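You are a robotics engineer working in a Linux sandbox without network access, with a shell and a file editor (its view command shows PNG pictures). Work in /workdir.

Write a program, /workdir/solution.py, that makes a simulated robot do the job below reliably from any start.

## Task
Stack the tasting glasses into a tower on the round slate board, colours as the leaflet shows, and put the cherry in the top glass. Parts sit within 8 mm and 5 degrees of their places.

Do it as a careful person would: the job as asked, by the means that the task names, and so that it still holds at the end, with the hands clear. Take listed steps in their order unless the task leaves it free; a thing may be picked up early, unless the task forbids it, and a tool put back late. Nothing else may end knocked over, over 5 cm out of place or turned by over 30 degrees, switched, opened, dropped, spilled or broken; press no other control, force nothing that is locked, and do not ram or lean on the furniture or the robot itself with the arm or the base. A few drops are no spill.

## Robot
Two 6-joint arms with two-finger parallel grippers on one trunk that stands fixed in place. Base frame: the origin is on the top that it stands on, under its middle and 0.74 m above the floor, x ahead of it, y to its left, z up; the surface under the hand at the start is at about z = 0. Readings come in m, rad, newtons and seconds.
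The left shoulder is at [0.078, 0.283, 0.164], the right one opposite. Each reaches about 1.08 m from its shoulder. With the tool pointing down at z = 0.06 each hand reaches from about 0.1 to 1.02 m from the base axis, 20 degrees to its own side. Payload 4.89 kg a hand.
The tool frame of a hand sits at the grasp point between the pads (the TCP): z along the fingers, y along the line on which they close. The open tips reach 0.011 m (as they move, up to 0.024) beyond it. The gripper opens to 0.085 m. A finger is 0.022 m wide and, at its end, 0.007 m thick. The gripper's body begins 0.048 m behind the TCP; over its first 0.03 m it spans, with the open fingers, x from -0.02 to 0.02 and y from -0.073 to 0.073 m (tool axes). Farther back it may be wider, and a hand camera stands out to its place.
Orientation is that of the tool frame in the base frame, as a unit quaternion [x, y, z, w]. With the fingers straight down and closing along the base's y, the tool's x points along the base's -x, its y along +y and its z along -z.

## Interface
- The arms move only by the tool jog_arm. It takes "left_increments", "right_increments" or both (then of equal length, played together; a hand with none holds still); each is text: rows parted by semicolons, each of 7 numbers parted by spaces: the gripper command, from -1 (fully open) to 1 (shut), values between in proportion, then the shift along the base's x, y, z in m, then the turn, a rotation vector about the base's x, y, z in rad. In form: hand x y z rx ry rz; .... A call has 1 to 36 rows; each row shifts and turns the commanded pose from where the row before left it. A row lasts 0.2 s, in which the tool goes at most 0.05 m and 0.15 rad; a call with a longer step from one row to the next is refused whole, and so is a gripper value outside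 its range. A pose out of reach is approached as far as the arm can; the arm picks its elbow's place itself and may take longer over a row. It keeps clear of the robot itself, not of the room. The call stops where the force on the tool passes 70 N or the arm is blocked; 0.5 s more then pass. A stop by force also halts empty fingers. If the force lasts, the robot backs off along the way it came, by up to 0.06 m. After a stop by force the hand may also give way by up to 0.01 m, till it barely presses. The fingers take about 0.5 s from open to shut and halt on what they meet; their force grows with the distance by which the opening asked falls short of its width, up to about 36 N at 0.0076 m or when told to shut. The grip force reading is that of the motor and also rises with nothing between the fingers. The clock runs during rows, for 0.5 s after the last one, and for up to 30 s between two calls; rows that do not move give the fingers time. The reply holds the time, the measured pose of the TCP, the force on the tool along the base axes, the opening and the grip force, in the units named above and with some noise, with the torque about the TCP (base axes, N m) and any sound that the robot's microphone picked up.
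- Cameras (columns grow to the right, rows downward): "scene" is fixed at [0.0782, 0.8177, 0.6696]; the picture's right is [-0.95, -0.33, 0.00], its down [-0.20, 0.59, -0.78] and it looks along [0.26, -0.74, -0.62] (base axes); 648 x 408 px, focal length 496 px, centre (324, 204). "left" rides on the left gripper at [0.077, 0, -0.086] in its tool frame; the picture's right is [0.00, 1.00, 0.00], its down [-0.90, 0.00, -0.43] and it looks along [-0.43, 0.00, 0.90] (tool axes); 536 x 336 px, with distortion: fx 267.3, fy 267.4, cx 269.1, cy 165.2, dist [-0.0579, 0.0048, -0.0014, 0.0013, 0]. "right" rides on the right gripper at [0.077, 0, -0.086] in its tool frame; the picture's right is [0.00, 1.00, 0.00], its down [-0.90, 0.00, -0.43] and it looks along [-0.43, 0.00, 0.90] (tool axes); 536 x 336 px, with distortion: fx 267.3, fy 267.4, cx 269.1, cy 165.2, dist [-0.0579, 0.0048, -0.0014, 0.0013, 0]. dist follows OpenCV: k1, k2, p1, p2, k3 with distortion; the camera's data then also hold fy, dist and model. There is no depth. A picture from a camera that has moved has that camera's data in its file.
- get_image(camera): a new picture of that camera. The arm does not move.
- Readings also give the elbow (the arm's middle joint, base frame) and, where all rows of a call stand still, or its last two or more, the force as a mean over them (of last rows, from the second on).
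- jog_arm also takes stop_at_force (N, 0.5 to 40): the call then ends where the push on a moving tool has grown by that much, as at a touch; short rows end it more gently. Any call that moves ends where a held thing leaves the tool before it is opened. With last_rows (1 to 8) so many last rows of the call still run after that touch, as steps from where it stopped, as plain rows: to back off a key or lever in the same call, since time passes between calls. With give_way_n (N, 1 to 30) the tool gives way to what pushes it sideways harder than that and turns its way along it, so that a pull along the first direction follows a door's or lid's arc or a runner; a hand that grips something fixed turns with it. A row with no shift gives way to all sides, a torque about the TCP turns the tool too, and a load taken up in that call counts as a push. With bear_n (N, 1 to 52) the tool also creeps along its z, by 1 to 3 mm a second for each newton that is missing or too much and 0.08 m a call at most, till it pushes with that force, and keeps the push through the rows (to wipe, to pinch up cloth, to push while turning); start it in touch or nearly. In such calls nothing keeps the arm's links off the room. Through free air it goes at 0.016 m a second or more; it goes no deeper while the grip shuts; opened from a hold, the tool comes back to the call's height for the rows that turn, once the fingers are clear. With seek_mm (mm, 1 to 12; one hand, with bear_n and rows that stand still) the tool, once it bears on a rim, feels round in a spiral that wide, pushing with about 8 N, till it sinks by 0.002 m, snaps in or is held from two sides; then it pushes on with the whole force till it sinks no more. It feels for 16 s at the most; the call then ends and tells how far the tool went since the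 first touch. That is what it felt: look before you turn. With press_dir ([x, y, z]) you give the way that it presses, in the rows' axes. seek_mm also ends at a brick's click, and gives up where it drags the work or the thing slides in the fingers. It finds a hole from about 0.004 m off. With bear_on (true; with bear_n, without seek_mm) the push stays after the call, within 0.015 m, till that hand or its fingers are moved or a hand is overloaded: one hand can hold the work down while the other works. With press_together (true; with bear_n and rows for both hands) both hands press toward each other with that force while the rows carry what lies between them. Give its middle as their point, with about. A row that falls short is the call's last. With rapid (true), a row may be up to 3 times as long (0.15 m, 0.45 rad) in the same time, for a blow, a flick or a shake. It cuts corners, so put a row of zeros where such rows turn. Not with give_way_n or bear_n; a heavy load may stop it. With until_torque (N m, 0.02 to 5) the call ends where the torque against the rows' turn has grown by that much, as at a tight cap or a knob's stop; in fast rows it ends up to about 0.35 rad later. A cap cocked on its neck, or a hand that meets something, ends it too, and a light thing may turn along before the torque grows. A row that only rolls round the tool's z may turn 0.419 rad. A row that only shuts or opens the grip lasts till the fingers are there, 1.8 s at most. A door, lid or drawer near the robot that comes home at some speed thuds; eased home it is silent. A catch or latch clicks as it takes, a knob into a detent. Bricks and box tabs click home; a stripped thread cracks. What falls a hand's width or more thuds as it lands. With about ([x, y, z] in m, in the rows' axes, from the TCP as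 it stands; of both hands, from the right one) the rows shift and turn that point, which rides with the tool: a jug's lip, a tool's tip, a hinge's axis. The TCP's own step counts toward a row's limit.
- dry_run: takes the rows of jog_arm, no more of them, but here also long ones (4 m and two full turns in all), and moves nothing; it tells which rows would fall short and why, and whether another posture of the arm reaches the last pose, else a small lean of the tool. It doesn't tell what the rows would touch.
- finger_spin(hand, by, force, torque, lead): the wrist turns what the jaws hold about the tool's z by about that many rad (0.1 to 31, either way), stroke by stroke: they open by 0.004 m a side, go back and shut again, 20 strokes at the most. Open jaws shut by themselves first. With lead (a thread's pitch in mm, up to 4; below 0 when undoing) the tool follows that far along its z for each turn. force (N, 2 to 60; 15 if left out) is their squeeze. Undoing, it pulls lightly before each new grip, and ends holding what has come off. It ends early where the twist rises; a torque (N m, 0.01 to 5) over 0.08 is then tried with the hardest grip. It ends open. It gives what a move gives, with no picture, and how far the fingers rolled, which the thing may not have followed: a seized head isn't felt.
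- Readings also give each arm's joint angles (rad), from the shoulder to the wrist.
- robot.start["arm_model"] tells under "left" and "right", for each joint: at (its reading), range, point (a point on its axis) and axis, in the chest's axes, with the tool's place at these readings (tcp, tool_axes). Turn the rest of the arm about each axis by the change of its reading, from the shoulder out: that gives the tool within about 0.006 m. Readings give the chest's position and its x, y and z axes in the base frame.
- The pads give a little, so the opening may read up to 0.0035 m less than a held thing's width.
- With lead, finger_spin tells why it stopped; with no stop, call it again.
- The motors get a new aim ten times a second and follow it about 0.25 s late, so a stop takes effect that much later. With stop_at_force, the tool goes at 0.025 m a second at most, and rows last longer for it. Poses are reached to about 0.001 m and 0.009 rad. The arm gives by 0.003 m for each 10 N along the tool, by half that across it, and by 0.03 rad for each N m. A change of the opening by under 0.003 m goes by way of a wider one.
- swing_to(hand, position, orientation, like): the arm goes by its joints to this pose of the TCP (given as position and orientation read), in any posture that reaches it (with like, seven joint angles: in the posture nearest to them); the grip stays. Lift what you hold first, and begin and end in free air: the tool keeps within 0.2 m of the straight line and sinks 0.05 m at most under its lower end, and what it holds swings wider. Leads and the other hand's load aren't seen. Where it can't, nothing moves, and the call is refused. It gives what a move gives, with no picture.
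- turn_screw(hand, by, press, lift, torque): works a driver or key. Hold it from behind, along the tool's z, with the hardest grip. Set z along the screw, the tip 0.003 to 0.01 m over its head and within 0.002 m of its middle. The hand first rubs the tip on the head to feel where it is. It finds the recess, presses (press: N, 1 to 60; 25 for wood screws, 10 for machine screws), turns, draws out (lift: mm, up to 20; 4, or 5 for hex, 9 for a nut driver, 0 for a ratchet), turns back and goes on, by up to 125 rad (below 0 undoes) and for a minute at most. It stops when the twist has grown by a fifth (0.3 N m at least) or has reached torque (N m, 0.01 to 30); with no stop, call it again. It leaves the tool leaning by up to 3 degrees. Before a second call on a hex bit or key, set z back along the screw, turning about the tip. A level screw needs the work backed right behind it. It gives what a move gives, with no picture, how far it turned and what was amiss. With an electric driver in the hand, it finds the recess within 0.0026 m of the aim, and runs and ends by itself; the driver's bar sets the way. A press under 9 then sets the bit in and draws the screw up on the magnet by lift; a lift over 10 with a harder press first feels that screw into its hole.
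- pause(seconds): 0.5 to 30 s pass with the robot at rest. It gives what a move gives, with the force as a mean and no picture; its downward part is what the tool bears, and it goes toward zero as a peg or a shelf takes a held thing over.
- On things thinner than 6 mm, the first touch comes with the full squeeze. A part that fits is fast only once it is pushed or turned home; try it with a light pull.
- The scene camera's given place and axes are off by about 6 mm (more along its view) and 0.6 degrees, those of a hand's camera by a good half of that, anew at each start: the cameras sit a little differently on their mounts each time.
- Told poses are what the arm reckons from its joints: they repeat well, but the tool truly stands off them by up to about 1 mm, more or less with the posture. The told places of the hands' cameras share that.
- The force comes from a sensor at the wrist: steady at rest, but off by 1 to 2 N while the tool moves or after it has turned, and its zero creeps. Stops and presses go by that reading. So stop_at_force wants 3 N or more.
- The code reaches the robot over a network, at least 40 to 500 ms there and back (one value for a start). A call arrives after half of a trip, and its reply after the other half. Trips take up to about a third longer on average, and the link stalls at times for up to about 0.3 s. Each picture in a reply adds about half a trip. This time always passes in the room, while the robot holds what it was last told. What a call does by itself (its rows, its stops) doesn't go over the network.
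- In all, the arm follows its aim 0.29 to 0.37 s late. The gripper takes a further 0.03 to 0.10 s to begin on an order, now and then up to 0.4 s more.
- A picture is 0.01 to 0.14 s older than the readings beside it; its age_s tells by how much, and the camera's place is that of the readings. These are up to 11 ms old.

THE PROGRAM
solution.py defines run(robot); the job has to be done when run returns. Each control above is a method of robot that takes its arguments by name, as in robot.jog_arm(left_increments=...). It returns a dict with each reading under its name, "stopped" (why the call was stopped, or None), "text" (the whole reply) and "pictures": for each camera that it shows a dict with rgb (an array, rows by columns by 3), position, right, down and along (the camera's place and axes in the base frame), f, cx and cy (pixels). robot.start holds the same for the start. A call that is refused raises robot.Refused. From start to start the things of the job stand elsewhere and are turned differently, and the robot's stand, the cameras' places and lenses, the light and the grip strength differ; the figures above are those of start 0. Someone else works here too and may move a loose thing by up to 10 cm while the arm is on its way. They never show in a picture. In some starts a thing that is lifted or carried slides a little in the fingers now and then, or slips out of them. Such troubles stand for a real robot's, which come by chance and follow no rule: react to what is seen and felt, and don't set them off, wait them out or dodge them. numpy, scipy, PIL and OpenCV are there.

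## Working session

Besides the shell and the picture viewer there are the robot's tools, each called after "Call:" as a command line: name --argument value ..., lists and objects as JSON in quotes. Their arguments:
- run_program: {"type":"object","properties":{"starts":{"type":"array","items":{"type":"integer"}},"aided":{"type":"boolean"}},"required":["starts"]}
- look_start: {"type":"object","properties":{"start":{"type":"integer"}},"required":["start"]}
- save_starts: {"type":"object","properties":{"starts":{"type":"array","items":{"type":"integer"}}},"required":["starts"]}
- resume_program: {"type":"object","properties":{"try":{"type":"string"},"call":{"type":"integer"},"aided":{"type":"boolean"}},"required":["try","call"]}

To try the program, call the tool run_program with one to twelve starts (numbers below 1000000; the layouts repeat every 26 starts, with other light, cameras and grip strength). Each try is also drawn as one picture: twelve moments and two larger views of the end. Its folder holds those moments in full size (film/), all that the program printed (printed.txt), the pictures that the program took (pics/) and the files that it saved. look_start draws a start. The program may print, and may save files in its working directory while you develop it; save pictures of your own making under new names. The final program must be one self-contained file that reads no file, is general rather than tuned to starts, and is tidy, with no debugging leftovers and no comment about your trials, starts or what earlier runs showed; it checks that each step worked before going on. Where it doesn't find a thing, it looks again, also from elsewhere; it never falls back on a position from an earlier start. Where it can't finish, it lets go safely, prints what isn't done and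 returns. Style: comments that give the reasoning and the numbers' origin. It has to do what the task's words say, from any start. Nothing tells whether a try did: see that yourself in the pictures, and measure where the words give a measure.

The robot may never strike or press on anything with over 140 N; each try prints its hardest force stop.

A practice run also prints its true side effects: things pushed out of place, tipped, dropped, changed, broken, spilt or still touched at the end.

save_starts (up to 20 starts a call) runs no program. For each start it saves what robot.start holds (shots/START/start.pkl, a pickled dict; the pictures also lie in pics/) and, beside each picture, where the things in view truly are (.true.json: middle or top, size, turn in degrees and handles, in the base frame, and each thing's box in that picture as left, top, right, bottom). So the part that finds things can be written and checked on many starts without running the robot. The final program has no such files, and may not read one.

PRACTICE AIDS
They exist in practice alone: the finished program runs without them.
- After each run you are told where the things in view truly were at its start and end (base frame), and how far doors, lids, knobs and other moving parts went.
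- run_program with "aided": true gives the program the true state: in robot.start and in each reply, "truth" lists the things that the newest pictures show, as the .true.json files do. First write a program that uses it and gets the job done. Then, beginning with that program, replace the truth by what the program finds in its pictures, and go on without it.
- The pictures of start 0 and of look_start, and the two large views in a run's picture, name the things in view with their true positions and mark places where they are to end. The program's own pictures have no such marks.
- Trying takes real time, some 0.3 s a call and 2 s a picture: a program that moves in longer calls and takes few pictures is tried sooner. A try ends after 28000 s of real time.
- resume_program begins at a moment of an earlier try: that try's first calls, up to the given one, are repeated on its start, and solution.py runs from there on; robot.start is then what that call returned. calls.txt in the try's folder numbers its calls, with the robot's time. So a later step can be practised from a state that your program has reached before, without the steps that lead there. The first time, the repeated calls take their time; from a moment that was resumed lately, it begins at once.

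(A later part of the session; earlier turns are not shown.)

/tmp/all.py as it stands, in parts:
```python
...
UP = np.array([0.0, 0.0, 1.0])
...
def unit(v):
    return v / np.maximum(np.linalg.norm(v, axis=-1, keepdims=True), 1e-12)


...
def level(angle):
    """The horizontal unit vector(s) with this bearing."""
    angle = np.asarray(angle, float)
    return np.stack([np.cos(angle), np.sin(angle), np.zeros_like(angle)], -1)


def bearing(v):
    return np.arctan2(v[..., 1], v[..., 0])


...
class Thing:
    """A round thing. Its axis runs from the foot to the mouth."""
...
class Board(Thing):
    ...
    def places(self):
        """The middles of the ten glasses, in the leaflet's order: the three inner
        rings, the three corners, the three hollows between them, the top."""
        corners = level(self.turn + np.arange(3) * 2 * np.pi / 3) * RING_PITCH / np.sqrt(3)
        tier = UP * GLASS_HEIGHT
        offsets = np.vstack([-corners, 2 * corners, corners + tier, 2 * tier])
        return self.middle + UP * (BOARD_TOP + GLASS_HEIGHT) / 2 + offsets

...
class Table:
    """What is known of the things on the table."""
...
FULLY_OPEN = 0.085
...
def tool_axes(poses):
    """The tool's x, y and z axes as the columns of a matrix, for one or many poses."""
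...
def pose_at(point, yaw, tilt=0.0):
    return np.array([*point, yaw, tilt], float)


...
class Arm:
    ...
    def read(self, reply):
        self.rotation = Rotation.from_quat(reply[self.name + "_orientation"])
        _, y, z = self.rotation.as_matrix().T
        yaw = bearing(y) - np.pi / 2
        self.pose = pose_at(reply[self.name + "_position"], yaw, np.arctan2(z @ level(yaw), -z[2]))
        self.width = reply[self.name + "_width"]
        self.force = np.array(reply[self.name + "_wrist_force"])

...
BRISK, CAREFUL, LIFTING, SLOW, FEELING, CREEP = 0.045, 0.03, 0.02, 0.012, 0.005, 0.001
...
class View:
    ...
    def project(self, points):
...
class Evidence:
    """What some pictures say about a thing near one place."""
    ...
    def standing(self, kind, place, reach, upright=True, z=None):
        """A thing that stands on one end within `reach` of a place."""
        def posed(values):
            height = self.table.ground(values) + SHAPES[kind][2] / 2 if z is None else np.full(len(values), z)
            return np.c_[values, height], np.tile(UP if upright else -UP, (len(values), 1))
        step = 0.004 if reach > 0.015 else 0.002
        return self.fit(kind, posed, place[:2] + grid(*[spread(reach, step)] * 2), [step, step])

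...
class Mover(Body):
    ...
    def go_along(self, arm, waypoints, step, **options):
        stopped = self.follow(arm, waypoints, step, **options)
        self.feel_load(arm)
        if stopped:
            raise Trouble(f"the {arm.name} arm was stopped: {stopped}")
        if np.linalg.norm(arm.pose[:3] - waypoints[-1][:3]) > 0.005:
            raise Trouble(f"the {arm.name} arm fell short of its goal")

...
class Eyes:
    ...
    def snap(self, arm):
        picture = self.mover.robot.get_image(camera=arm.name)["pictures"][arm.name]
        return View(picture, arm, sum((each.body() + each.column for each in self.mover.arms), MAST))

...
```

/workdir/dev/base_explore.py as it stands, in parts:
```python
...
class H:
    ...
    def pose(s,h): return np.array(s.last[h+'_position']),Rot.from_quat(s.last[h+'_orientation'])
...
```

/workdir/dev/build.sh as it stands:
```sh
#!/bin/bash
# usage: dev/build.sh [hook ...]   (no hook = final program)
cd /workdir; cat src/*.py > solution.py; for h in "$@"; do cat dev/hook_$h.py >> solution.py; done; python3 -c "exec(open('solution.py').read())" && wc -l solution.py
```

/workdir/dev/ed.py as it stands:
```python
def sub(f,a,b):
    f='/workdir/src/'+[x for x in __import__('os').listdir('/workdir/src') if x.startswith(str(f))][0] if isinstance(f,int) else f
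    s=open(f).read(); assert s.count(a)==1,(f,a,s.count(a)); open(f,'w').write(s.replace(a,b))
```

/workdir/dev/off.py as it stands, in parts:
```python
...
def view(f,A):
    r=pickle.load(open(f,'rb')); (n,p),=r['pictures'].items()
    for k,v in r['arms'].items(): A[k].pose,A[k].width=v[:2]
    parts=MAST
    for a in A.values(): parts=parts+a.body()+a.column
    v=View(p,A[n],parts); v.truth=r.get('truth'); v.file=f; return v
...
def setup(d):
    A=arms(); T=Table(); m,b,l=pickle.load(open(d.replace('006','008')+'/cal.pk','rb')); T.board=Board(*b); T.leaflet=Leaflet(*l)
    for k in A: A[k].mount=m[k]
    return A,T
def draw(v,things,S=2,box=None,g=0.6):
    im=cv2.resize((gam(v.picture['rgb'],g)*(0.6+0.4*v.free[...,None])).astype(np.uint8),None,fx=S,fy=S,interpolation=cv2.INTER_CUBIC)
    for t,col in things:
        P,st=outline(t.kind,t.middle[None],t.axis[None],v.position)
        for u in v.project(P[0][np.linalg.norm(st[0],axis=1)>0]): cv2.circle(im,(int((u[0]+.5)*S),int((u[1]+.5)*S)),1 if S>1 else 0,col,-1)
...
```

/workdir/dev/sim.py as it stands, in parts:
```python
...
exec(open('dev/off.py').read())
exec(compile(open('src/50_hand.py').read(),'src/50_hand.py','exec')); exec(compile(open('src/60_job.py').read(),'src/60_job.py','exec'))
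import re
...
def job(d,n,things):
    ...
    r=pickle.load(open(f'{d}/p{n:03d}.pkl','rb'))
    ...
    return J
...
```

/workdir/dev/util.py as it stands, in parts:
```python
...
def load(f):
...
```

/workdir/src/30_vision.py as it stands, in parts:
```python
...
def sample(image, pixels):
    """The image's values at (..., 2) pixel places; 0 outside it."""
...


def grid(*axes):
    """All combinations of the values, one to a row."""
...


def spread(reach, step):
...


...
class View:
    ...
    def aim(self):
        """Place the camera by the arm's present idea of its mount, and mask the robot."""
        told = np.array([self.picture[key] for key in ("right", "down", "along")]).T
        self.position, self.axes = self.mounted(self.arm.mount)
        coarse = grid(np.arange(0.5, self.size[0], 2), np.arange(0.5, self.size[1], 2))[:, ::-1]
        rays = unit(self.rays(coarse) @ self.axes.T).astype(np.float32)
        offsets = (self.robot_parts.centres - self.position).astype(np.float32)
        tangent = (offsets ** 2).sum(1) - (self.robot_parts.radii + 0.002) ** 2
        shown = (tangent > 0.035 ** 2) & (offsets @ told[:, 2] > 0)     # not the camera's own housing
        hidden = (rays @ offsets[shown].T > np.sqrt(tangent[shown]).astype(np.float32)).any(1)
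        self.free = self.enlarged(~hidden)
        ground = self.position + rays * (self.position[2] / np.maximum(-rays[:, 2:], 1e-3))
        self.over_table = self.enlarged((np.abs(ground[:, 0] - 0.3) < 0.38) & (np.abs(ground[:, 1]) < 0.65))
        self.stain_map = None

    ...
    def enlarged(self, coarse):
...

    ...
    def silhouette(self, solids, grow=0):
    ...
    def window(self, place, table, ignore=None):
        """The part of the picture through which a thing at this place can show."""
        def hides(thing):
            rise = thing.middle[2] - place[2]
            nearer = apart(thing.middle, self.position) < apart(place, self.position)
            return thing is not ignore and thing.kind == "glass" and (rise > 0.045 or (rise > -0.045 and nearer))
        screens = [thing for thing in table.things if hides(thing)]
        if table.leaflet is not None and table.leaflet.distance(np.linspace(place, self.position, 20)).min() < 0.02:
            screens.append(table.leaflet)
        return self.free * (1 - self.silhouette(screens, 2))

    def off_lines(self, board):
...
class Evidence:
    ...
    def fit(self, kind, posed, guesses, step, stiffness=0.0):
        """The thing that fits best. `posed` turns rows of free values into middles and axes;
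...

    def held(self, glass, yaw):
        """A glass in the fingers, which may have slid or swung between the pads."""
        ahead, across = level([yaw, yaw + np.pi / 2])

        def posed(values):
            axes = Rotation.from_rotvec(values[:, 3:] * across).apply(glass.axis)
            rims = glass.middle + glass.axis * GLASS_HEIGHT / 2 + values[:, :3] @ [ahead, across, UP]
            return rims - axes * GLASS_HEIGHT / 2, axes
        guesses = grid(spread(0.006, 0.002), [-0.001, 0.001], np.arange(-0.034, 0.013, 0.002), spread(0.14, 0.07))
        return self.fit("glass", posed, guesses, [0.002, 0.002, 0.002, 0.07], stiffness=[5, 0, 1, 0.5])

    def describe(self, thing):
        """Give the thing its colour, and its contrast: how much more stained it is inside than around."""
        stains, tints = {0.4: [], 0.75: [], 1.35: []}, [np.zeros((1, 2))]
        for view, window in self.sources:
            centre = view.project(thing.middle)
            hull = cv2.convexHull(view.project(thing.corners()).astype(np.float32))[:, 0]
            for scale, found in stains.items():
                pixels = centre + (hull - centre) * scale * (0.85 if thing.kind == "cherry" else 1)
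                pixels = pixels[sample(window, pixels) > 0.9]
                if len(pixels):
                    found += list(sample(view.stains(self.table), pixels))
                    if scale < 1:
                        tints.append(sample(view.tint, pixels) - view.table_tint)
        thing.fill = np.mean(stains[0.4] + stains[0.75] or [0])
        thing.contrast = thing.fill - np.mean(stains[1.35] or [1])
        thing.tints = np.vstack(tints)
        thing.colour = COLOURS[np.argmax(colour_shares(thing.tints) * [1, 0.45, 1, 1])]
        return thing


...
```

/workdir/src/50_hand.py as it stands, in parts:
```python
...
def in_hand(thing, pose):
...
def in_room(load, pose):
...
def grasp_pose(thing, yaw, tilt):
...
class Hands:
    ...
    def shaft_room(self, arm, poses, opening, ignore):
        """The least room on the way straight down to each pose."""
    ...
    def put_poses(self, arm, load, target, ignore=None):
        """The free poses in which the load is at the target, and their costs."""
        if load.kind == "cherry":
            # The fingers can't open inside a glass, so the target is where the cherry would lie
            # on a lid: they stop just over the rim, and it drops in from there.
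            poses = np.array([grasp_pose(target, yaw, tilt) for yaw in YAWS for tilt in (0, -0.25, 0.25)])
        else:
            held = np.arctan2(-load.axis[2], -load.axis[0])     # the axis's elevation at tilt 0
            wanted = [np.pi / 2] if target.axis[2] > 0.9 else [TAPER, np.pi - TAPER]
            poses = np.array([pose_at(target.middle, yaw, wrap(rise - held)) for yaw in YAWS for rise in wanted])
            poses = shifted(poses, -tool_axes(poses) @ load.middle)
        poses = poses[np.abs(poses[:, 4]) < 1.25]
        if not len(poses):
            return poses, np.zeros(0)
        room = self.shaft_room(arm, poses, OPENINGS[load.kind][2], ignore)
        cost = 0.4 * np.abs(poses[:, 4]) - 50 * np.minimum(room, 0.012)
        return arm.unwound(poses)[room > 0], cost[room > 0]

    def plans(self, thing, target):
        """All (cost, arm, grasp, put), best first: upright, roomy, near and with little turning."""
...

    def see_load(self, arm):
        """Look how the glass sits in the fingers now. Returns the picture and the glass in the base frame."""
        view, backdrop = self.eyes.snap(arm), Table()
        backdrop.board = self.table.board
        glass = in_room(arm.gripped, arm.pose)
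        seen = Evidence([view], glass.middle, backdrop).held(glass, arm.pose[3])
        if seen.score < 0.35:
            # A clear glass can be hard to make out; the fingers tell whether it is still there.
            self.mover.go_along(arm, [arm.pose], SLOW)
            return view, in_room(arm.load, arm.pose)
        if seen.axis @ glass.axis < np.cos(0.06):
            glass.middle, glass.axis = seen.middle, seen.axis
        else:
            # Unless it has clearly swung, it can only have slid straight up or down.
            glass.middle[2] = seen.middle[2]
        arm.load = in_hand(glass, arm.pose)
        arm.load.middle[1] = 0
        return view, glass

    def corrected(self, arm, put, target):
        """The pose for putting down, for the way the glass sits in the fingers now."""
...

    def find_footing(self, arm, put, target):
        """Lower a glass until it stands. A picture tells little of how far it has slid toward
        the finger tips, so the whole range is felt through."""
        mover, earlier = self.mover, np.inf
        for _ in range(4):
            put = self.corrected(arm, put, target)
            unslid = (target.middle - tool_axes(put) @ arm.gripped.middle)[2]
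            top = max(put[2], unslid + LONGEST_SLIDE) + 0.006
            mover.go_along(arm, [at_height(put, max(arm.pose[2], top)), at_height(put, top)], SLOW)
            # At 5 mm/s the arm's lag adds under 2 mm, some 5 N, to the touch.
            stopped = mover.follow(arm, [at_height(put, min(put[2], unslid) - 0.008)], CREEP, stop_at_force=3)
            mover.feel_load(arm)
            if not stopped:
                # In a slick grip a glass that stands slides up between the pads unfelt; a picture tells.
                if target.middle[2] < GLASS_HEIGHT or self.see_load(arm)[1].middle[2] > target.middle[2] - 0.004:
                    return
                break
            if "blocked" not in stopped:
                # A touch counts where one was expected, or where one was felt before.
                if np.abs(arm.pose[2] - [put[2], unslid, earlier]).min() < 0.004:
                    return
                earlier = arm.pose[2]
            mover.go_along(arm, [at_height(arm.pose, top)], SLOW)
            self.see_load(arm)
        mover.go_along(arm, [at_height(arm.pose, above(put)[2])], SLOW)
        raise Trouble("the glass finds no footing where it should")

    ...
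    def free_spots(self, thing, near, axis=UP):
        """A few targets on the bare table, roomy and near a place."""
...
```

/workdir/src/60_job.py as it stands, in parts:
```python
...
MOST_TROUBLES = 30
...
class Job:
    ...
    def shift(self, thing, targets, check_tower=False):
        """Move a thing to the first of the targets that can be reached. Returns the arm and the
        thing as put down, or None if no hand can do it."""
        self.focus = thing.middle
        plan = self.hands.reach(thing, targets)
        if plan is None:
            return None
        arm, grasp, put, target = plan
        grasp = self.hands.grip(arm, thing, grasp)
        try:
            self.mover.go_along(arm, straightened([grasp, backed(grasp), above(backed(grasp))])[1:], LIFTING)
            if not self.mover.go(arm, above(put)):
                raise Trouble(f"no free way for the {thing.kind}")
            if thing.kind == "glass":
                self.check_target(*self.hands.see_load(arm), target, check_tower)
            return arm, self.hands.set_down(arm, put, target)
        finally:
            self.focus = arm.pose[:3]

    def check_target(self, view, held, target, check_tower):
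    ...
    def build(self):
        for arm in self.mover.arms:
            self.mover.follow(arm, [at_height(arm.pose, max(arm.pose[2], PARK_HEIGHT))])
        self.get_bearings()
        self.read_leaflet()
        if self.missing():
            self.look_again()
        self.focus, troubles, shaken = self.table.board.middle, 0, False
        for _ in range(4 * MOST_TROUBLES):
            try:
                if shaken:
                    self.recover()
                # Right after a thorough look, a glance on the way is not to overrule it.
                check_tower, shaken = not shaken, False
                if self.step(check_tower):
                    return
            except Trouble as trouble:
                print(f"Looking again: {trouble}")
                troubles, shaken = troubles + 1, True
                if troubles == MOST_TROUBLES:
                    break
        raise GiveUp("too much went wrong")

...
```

```bash
cd /workdir && grep -B2 -A2 "not where\|stands off" runs/021_start{44,47,55,61,67}/log.txt | cut -c9-180; grep -B2 "red glass is not" runs/021_start73/log.txt | cut -c1-180;  grep -B6 "stands off" runs/021_start44/log.txt | cut -c1-180; grep -E "STOP|reach|Looking" runs/021_start57/log.txt | cut -c1-170 | sed -n 3,16p
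```

```text
_start44/log.txt-  fingers 0.064 0.0645 [ 0.3092 -0.0017  0.0739  1.0439  0.8435] [ 0.2  0.6 -0.3]
_start44/log.txt-  stand 100 0 glass/blue [0.3141 0.006  0.039 ] ax[0. 0. 1.] s0.63 n0.6 off 5.4
_start44/log.txt:Looking again: the blue glass stands off its place
_start44/log.txt-  fit 112 board/None [0.3469 0.0016 0.0045] ax[0. 0. 1.] s0.93 n4.0 0.2
_start44/log.txt-  stand 112 9 glass/clear [0.3527 0.0156 0.159 ] ax[0. 0. 1.] s0.17 n2.3 off 15.4

_start44/log.txt-reach 148 238.7 glass/blue [0.2257 0.4109 0.03  ] ax[0. 0. 1.] s0.90 n4.7 ('left', array([2.62, 0.5 ]), array([0.366, 0.034, 0.065, 1.047, 0.5  ]))
_start44/log.txt-  refit 149 0.7
_start44/log.txt:Looking again: the blue glass is not where it was
_start44/log.txt-survey 3 (3, array([0.2257, 0.4109, 0.03  ]), 0.2) call 162 t 258.7
_start44/log.txt-  found 162 glass/blue [0.176  0.3493 0.03  ] ax[0. 0. 1.] s0.91 n2.8

_start47/log.txt-reach 126 241.1 glass/blue [ 0.2144 -0.0715  0.03  ] ax[0. 0. 1.] s0.90 n5.5 ('right', array([3.67, 0.  ]), array([0.164, 0.09 , 0.056, 3.665, 0.   ]))
_start47/log.txt-  refit 127 2.7
_start47/log.txt:Looking again: the blue glass is not where it was
_start47/log.txt-  fit 145 board/None [0.1951 0.1078 0.0045] ax[0. 0. 1.] s0.94 n4.0 0.3
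_start47/log.txt-  stand 145 9 glass/blue [0.2049 0.0973 0.159 ] ax[0. 0. 1.] s0.18 n2.7 off 14.2

_start47/log.txt-  stand 300 8 glass/green [0.1959 0.072  0.099 ] ax[0. 0. 1.] s0.77 n0.7 off 0.5
_start47/log.txt-reach 306 596.7 glass/red [0.1881 0.4592 0.03  ] ax[0. 0. 1.] s0.86 n4.9 ('left', array([3.4 , 0.75]), array([0.196, 0.105, 0.192, 1.833, 0.75 ]))
_start47/log.txt:Looking again: the red glass is not where it was
_start47/log.txt-survey 3 (3, array([0.1881, 0.4592, 0.03  ]), 0.2) call 316 t 611.7
_start47/log.txt-  found 316 glass/red [0.1883 0.4584 0.03  ] ax[0. 0. 1.] s0.89 n3.0

_start55/log.txt-  stand 176 3 glass/clear [ 0.4085 -0.0025  0.039 ] ax[0. 0. 1.] s0.79 n0.8 off 0.6
_start55/log.txt-reach 182 312.1 glass/clear [0.3187 0.2231 0.03  ] ax[0. 0. 1.] s0.74 n5.2 ('left', array([2.09, 0.  ]), array([0.3  , 0.057, 0.056, 2.094, 0.   ]))
_start55/log.txt:Looking again: the clear glass is not where it was
_start55/log.txt-survey 3 (1, array([0.3187, 0.2231, 0.03  ]), 0.2) call 192 t 322.3
_start55/log.txt-  found 192 glass/clear [0.277  0.1821 0.03  ] ax[0. 0. 1.] s0.75 n3.0

_start61/log.txt-  stand 199 4 glass/clear [ 0.2696 -0.0099  0.039 ] ax[0. 0. 1.] s0.70 n0.7 off 0.4
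_start61/log.txt-reach 203 452.0 glass/green [ 0.1191 -0.3039  0.03  ] ax[0. 0. 1.] s0.79 n3.7 ('right', array([-2.09,  0.75]), array([ 0.294, -0.034,  0.132, -1.833,  0.75
_start61/log.txt:Looking again: the green glass is not where it was
_start61/log.txt-survey 3 (1, array([ 0.1191, -0.3039,  0.03  ]), 0.2) call 213 t 469.3
_start61/log.txt-  found 213 glass/green [ 0.2619 -0.2534  0.03  ] ax[0. 0. 1.] s0.87 n2.6

_start67/log.txt-reach 125 233.1 glass/blue [ 0.4585 -0.1437  0.03  ] ax[0. 0. 1.] s0.84 n3.6 ('right', array([-1.31,  0.  ]), array([ 0.176,  0.133,  0.056, -1.571,  0.   
_start67/log.txt-  refit 126 0.6
_start67/log.txt:Looking again: the blue glass is not where it was
_start67/log.txt-survey 3 (1, array([ 0.4585, -0.1437,  0.03  ]), 0.2) call 139 t 251.1
_start67/log.txt-  found 139 glass/blue [ 0.4943 -0.233   0.03  ] ax[0. 0. 1.] s0.93 n3.0
  stand 3216 8 glass/green [0.1951 0.0704 0.099 ] ax[0. 0. 1.] s0.76 n0.7 off 1.1
reach 3222 6131.2 glass/red [0.1892 0.4594 0.03  ] ax[0. 0. 1.] s0.80 n1.4 ('left', array([3.4 , 0.75]), array([0.196, 0.105, 0.192, 1.833, 0.75 ]))
Looking again: the red glass is not where it was
  fingers 0.04 0.0516 [ 0.1111  0.2913  0.0636 -4.4549  0.7468] [-0.1  0.5  1.1]
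  load 94 glass/blue [0.0199 0.     0.023 ] ax[-0.75 -0.   -0.67] s0.00 n0.0 0.72 0.0516
  fit 94 board/None [0.3467 0.0018 0.0045] ax[0. 0. 1.] s0.57 n0.3 0.6
touchtext stopped in row 35 (left hand): the force on the tool changed by as much as was asked; the commanded pose now lies on the row's line, as far along as the tool got
  fingers 0.064 0.0645 [ 0.3092 -0.0017  0.0739  1.0439  0.8435] [ 0.2  0.6 -0.3]
  stand 100 0 glass/blue [0.3141 0.006  0.039 ] ax[0. 0. 1.] s0.63 n0.6 off 5.4
Looking again: the blue glass stands off its place
reach 123 205.5 glass/blue [ 0.2347 -0.217   0.03  ] ax[0. 0. 1.] s0.85 n5.4 ('right', array([0.52, 0.  ]), array([0.257, 0.028, 0.056, 0.524, 0.   ]))
  STOP 144 jog_arm 243.8 stopped in row 24 (right hand): the arm was blocked (arm near the robot's body); []
Looking again: the right arm was stopped: stopped in row 24 (right hand): the arm was blocked (arm near the robot's body); the commanded pose is now the measured one
  STOP 156 dry_run 258.6  ["right hand would fall short: row 20 (row 20: the arm would meet the robot's body; short by 0.017 m and 0.0 rad; no clear posture reaches the l
  STOP 157 dry_run 258.6  ["right hand would fall short: row 18 (row 18: the arm would meet the robot's body; short by 0.016 m and 0.0 rad; no clear posture reaches the l
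  STOP 158 dry_run 258.6  ["right hand would fall short: row 18 (row 18: the arm would meet the robot's body; short by 0.016 m and 0.0 rad; no clear posture reaches the l
  STOP 159 dry_run 258.6  ["right hand would fall short: row 19 (row 19: the arm would meet the robot's body; short by 0.017 m and 0.0 rad; no clear posture reaches the l
  STOP 160 dry_run 258.6  ["right hand would fall short: row 20 (row 20: the arm would meet the robot's body; short by 0.018 m and 0.0 rad; no clear posture reaches the l
  STOP 161 dry_run 258.6  ["right hand would fall short: row 20 (row 20: the arm would meet the robot's body; short by 0.018 m and 0.0 rad; no clear posture reaches the l
reach 168 274.4 glass/clear [ 0.1672 -0.3452  0.03  ] ax[0. 0. 1.] s0.78 n2.5 ('right', array([-2.62,  0.75]), array([ 0.228,  0.086,  0.072, -0.785,  0.75 ]))
reach 187 309.2 glass/clear [ 0.4115 -0.3566  0.03  ] ax[0. 0. 1.] s0.71 n4.5 ('right', array([-1.57,  0.  ]), array([ 0.285, -0.027,  0.056, -1.571,  0.   ]))
reach 208 347.6 glass/clear [0.3785 0.3154 0.03  ] ax[0. 0. 1.] s0.69 n5.1 ('left', array([0.52, 0.  ]), array([0.353, 0.076, 0.056, 0.524, 0.   ]))
reach 227 380.7 glass/green [0.1648 0.2552 0.03  ] ax[0. 0. 1.] s0.88 n5.8 ('left', array([2.36, 0.25]), array([0.32 , 0.063, 0.116, 2.094, 0.25 ]))
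reach 248 420.1 glass/green [ 0.0631 -0.1614  0.03  ] ax[0. 0. 1.] s0.88 n2.6 ('right', array([-0.52,  0.25]), array([ 0.262,  0.063,  0.116, -0.524,  0.25 ]))
```

```bash
cd /workdir && grep -n "found" runs/021_start61/log.txt | cut -c1-120; python3 - <<'E'
exec(open('dev/off.py').read())
from PIL import Image
ims=[]
for d,n,p in (('021_start47',307,[.1881,.4592]),('021_start61',204,[.1191,-.3039])):
    A,T=setup('runs/'+d); v=view(f'runs/{d}/p{n}.pkl',A); P=np.r_[p,.03]; t=Evidence([v],P,T).standing('glass',P,.008,z=.03); print(d,n,t.middle,t.score,t.seen); ims.append(draw(v,[(t,(255,0,0))],1))
A,T=setup('runs/021_start44'); v=view('runs/021_start44/p094.pkl',A); R=tool_axes(v.pose)
ims.append(draw(v,[(Thing('glass',v.pose[:3]+R@[.0199,0,.023],R@[-.75,0,-.665]),(255,0,0)),(Thing('glass',v.pose[:3]+.004*R[:,2]-.03*UP),(0,255,0))],2,(134,120,402,288)))
A,T=setup('runs/021_start61'); P=np.array([.1191,-.3039,.03]); vs=[view(f,A) for f in sorted(glob.glob('runs/021_start61/p0[0-4]?.pkl'))]
vs=sorted(vs,key=lambda v:np.linalg.norm(v.project(P)-[268,130]))[:3]
for v in vs: ims.append(draw(v,[(Thing('glass',P),(255,0,0))],1))
Image.fromarray(np.vstack([np.hstack(ims[i:i+2]) for i in (0,2,4)])).save('my/a.jpg',quality=90)
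E
```

```text
4:  found 75 dish/clear [ 0.3482 -0.4296  0.0065] ax[0. 0. 1.] s0.77 n5.4
5:  found 75 glass/blue [ 0.5139 -0.3872  0.03  ] ax[0. 0. 1.] s0.86 n4.2
6:  found 75 glass/blue [0.2827 0.161  0.03  ] ax[0. 0. 1.] s0.89 n4.6
7:  found 75 glass/blue [0.1938 0.123  0.03  ] ax[0. 0. 1.] s0.89 n5.2
8:  found 75 glass/red [0.5059 0.3593 0.03  ] ax[0. 0. 1.] s0.88 n4.2
9:  found 75 glass/green [0.4948 0.192  0.03  ] ax[0. 0. 1.] s0.83 n4.5
10:  found 75 glass/green [ 0.2615 -0.2527  0.03  ] ax[0. 0. 1.] s0.86 n5.9
11:  found 75 glass/green [ 0.1191 -0.3039  0.03  ] ax[0. 0. 1.] s0.79 n3.7
12:  found 75 glass/clear [ 0.2649 -0.5726  0.03  ] ax[0. 0. 1.] s0.61 n5.3
13:  found 75 glass/clear [ 0.4228 -0.2557  0.03  ] ax[0. 0. 1.] s0.67 n4.3
14:  found 75 glass/clear [0.1953 0.2644 0.03  ] ax[0. 0. 1.] s0.67 n4.5
15:  found 75 cherry/red [ 0.3228 -0.3402  0.01  ] ax[0. 0. 1.] s0.88 n5.9
70:  found 213 glass/green [ 0.2619 -0.2534  0.03  ] ax[0. 0. 1.] s0.87 n2.6
71:  found 213 glass/green [ 0.1198 -0.3038  0.03  ] ax[0. 0. 1.] s0.88 n3.0
021_start47 307 [0.1873 0.4582 0.03  ] 0.46397479061407226 0.2908830390135744
021_start61 204 [ 0.1196 -0.3054  0.03  ] 0.37179402102328984 0.2758227881561036
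```

View /workdir/my/a.jpg

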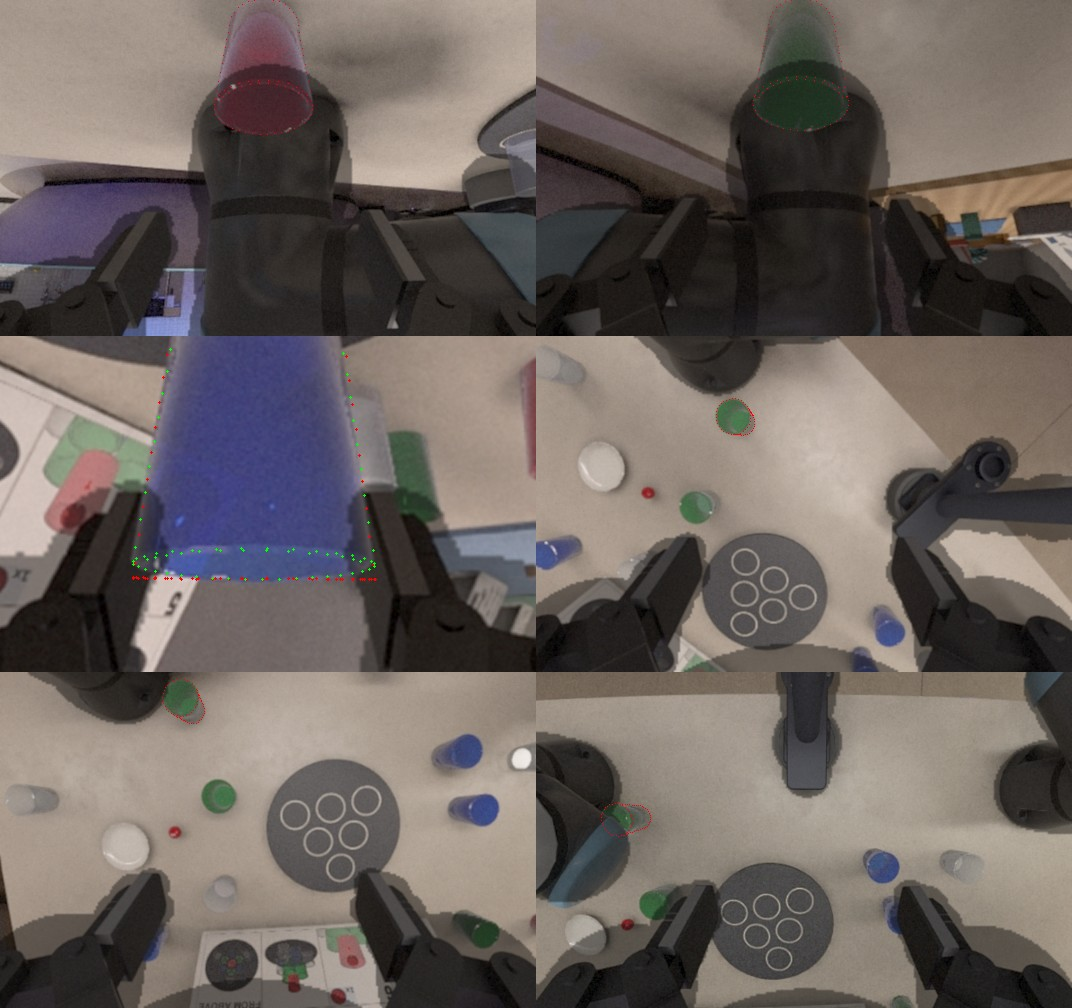

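```bash
cd /workdir && cat > /tmp/e4.py <<'E'
exec(open('dev/ed.py').read())
sub(30,'''        hidden = (rays @ offsets[shown].T > np.sqrt(tangent[shown]).astype(np.float32)).any(1)
        self.free = self.enlarged(~hidden)
''','''        ranges = np.sqrt(tangent[shown]).astype(np.float32)
        nearest = np.where(rays @ offsets[shown].T > ranges, ranges, 9).min(1, initial=9)
        self.free, self.robot_range = self.enlarged(nearest == 9), nearest
''')
sub(30,'''        """The part of the picture through which a thing at this place can show."""
''','''        """The part of the picture through which a thing at this place can show. A known
        thing (`ignore`) is also looked for where it has the robot behind it."""
''')
sub(30,'''        return self.free * (1 - self.silhouette(screens, 2))
''','''        before = self.robot_range > np.linalg.norm(place - self.position) + 0.03
        return (self.free if ignore is None else self.enlarged(before)) * (1 - self.silhouette(screens, 2))
''')
sub(30,"pixels = pixels[sample(window, pixels) > 0.9]","pixels = pixels[sample(window * view.free, pixels) > 0.9]")
s=open('src/30_vision.py').read(); a=s.index("    def held(self"); b=s.index("    def describe(")
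s=s[:a]+'''    def held(self, glass):
        """A glass in the fingers, which may have slid up or down from where it was gripped."""
        def posed(values):
            return glass.middle + values, np.tile(glass.axis, (len(values), 1))
        guesses = grid(spread(0.002, 0.002), spread(0.002, 0.002), np.arange(-0.034, 0.013, 0.002))
        return self.fit("glass", posed, guesses, [0.002] * 3, stiffness=[20, 20, 1])

'''+s[b:]; open('src/30_vision.py','w').write(s)
s=open('src/50_hand.py').read(); a=s.index("    def see_load(self"); b=s.index("    def find_footing(")
s=s[:a]+'''    def see_load(self, arm):
        """Look how far the glass has slid in the fingers. Returns the picture."""
        view, backdrop, glass = self.eyes.snap(arm), Table(), in_room(arm.gripped, arm.pose)
        backdrop.board = self.table.board
        seen = Evidence([view], glass.middle, backdrop, glass).held(glass)
        if seen.score > 0.35:
            glass.middle[2] = seen.middle[2]
            arm.load = in_hand(glass, arm.pose)
        else:
            # A clear glass can be hard to make out; the fingers tell whether it is still there.
            self.mover.go_along(arm, [arm.pose], SLOW)
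        return view

'''+s[b:]; open('src/50_hand.py','w').write(s)
sub(50,'''            put = self.corrected(arm, put, target)
''','''            put = pose_at(target.middle - tool_axes(put) @ arm.load.middle, *put[3:])
''')
sub(60,'''self.check_target(*self.hands.see_load(arm), target, check_tower)''','''self.check_target(self.hands.see_load(arm), in_room(arm.load, arm.pose), target, check_tower)''')
sub(50,'''        cost = 0.4 * np.abs(poses[:, 4]) - 50 * np.minimum(room, 0.012)
''','''        if target.axis[2] < 0.9:
            # To be stood up next, a lying glass has to be open to a hand that comes from its mouth's side.
            next_grasps = [grasp_pose(Thing("glass", target.middle, axis), bearing(axis), -0.6)
                           for axis in tool_axes(poses) @ load.axis]
            room = np.minimum(room, self.shaft_room(arm, np.array(next_grasps), FULLY_OPEN, ignore) - 0.005)
        cost = 0.4 * np.abs(poses[:, 4]) - 50 * np.minimum(room, 0.012)
''')
sub(60,"for _ in range(4 * MOST_TROUBLES):","for _ in range(2 * MOST_TROUBLES):")
E
python3 /tmp/e4.py; dev/build.sh log; python3 - <<'E'
exec(open('dev/sim.py').read())
for d,n,p in (('021_start47',307,[.1881,.4592]),('021_start61',204,[.1191,-.3039]),('019_start25',169,[.0999,.014])):
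    A,T=setup('runs/'+d); t0=time.time(); v=view(f'runs/{d}/p{n}.pkl',A); P=np.r_[p,.03]; t=Evidence([v],P,T,1).standing('glass',P,.008,z=.03); print(d,n,t.middle,t.score,t.seen,time.time()-t0)
J=job('runs/021_start73',232,[0,1,2,5,3,(.459,-.076),(.35,.362),(.36,.091),(.188,.459)])
t=Thing('glass',[0.3611,0.4777,0.0234],unit(np.array([-.5,-.86,.08]))); J.table.things.append(t)
for tg in J.hands.free_spots(t,t.middle,level(0.))[:2]:
  print(tg.middle)
  for c,a,gr,p in J.hands.plans(t,tg)[:2]: print(round(c,2),a.name,gr,p)
# held fit on all logged loads
num=lambda s:np.array([float(x) for x in re.split(r'[ ,]+',s.strip())])
res=[]
for d in sorted(glob.glob('runs/021_*'))+['runs/018_start14','runs/018_start2','runs/018_start22']:
    if '73' in d: continue
    A,T=setup(d); B=Table(); B.board=T.board
    for m in re.finditer(r'fingers 0.04 \S+ \[(.*?)\].*\n(?:  STOP.*\n)*  load (\d+) glass/(\w+).*\n(?:(?:  fit|touch).*\n)*  fingers 0.064 \S+ \[(.*?)\].*\n  stand \d+ (\d)',open(d+'/log.txt').read()):
        g=num(m[1]); rel=num(m[4]); v=view(f'{d}/p{int(m[2]):03d}.pkl',A)
        dep=np.interp(abs(g[4]),[.25,.75],[.013,-.004]) if '021' in d else .013
        c=g[:3]-dep*tool_axes(g)[:,2]; c[2]=.03
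        gl=in_room(in_hand(Thing('glass',c),g),v.pose); s=Evidence([v],gl.middle,B,gl).held(gl)
        act=T.board.places()[int(m[5])][2]-in_room(in_hand(Thing('glass',c),g),rel).middle[2]
        res.append((s.middle[2]-gl.middle[2],act,s.score))
        if abs(res[-1][0]-act)>.003 or abs(act)>.004 or s.score<.45: print(d[5:],m[2],m[3],round(g[4],2),np.round(res[-1],4))
print(len(res))
E
```

```text
1923 solution.py
021_start47 307 [0.1883 0.4585 0.03  ] 0.6592130197828278 0.9422650973482836 0.08458065986633301
021_start61 204 [ 0.1196 -0.3049  0.03  ] 0.5210958290522997 0.9569121550781773 0.05360054969787598
019_start25 169 [0.0984 0.0138 0.03  ] 0.4251153344561624 1.0 0.05453634262084961
[0.36   0.48   0.0234]
-0.8 left [0.3581 0.4725 0.0274 1.0442 0.    ] [ 0.366   0.48    0.0274  3.1416 -0.0029]
-0.73 left [ 0.3581  0.4725  0.0274 -2.0974  0.    ] [0.366  0.48   0.0274 0.     0.0029]
[0.44   0.54   0.0234]
-0.87 left [0.3581 0.4725 0.0274 1.0442 0.    ] [ 0.4385  0.5342  0.0274  1.309  -0.0029]
-0.81 left [ 0.3581  0.4725  0.0274 -2.0974  0.    ] [ 0.4385  0.5342  0.0274 -1.8326  0.0029]
021_start57 111 blue 0.0 [-0.027  -0.0268  0.598 ]
021_start78 90 blue -0.25 [0.0045 0.0001 0.621 ]
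021_start78 251 green -0.0 [0.0108 0.0073 0.5823]
021_start80 109 blue -0.0 [0.0053 0.0054 0.6287]
018_start14 463 green -0.01 [-0.0285 -0.0295  0.6364]
018_start2 93 blue 0.25 [0.008  0.0077 0.521 ]
018_start2 282 red -0.75 [-0.005   0.0002  0.6086]
018_start22 270 green 0.0 [0.011  0.0073 0.5493]
120
```

```bash
cd /workdir && wc -l src/*.py && cat dev/build.sh && cat dev/sum.sh && cat dev/ed.py
```

```text
  173 src/10_model.py
  303 src/20_arm.py
  510 src/30_vision.py
  163 src/40_plan.py
  112 src/45_look.py
  273 src/50_hand.py
  338 src/60_job.py
 1872 total
#!/bin/bash
# usage: dev/build.sh [hook ...]   (no hook = final program)
cd /workdir; cat src/*.py > solution.py; for h in "$@"; do cat dev/hook_$h.py >> solution.py; done; python3 -c "exec(open('solution.py').read())" && wc -l solution.py
#!/bin/bash
# compact summary of run folders with this prefix
for d in $(ls -d /workdir/runs/$1*); do echo "== $(basename $d)"; grep -E "STOP|Looking again|Not done|tower stands|Traceback|Error|could not|calibrate . False|colours None" $d/log.txt | cut -c1-150 | uniq -c | sed 's/^ *//' | head -${2:-14}
awk '/found/{for(i=1;i<=NF;i++) if($i ~ /^s0/){v=substr($i,2)+0; if(v<0.64) print "  weak:" $0}}' $d/log.txt | head -5
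tail -13 $d/log.txt | awk '/stand [0-9]/{printf "%s(%s) ", $NF, $(NF-3)} END{print ""}'; done
def sub(f,a,b):
    f='/workdir/src/'+[x for x in __import__('os').listdir('/workdir/src') if x.startswith(str(f))][0] if isinstance(f,int) else f
    s=open(f).read(); assert s.count(a)==1,(f,a,s.count(a)); open(f,'w').write(s.replace(a,b))
```

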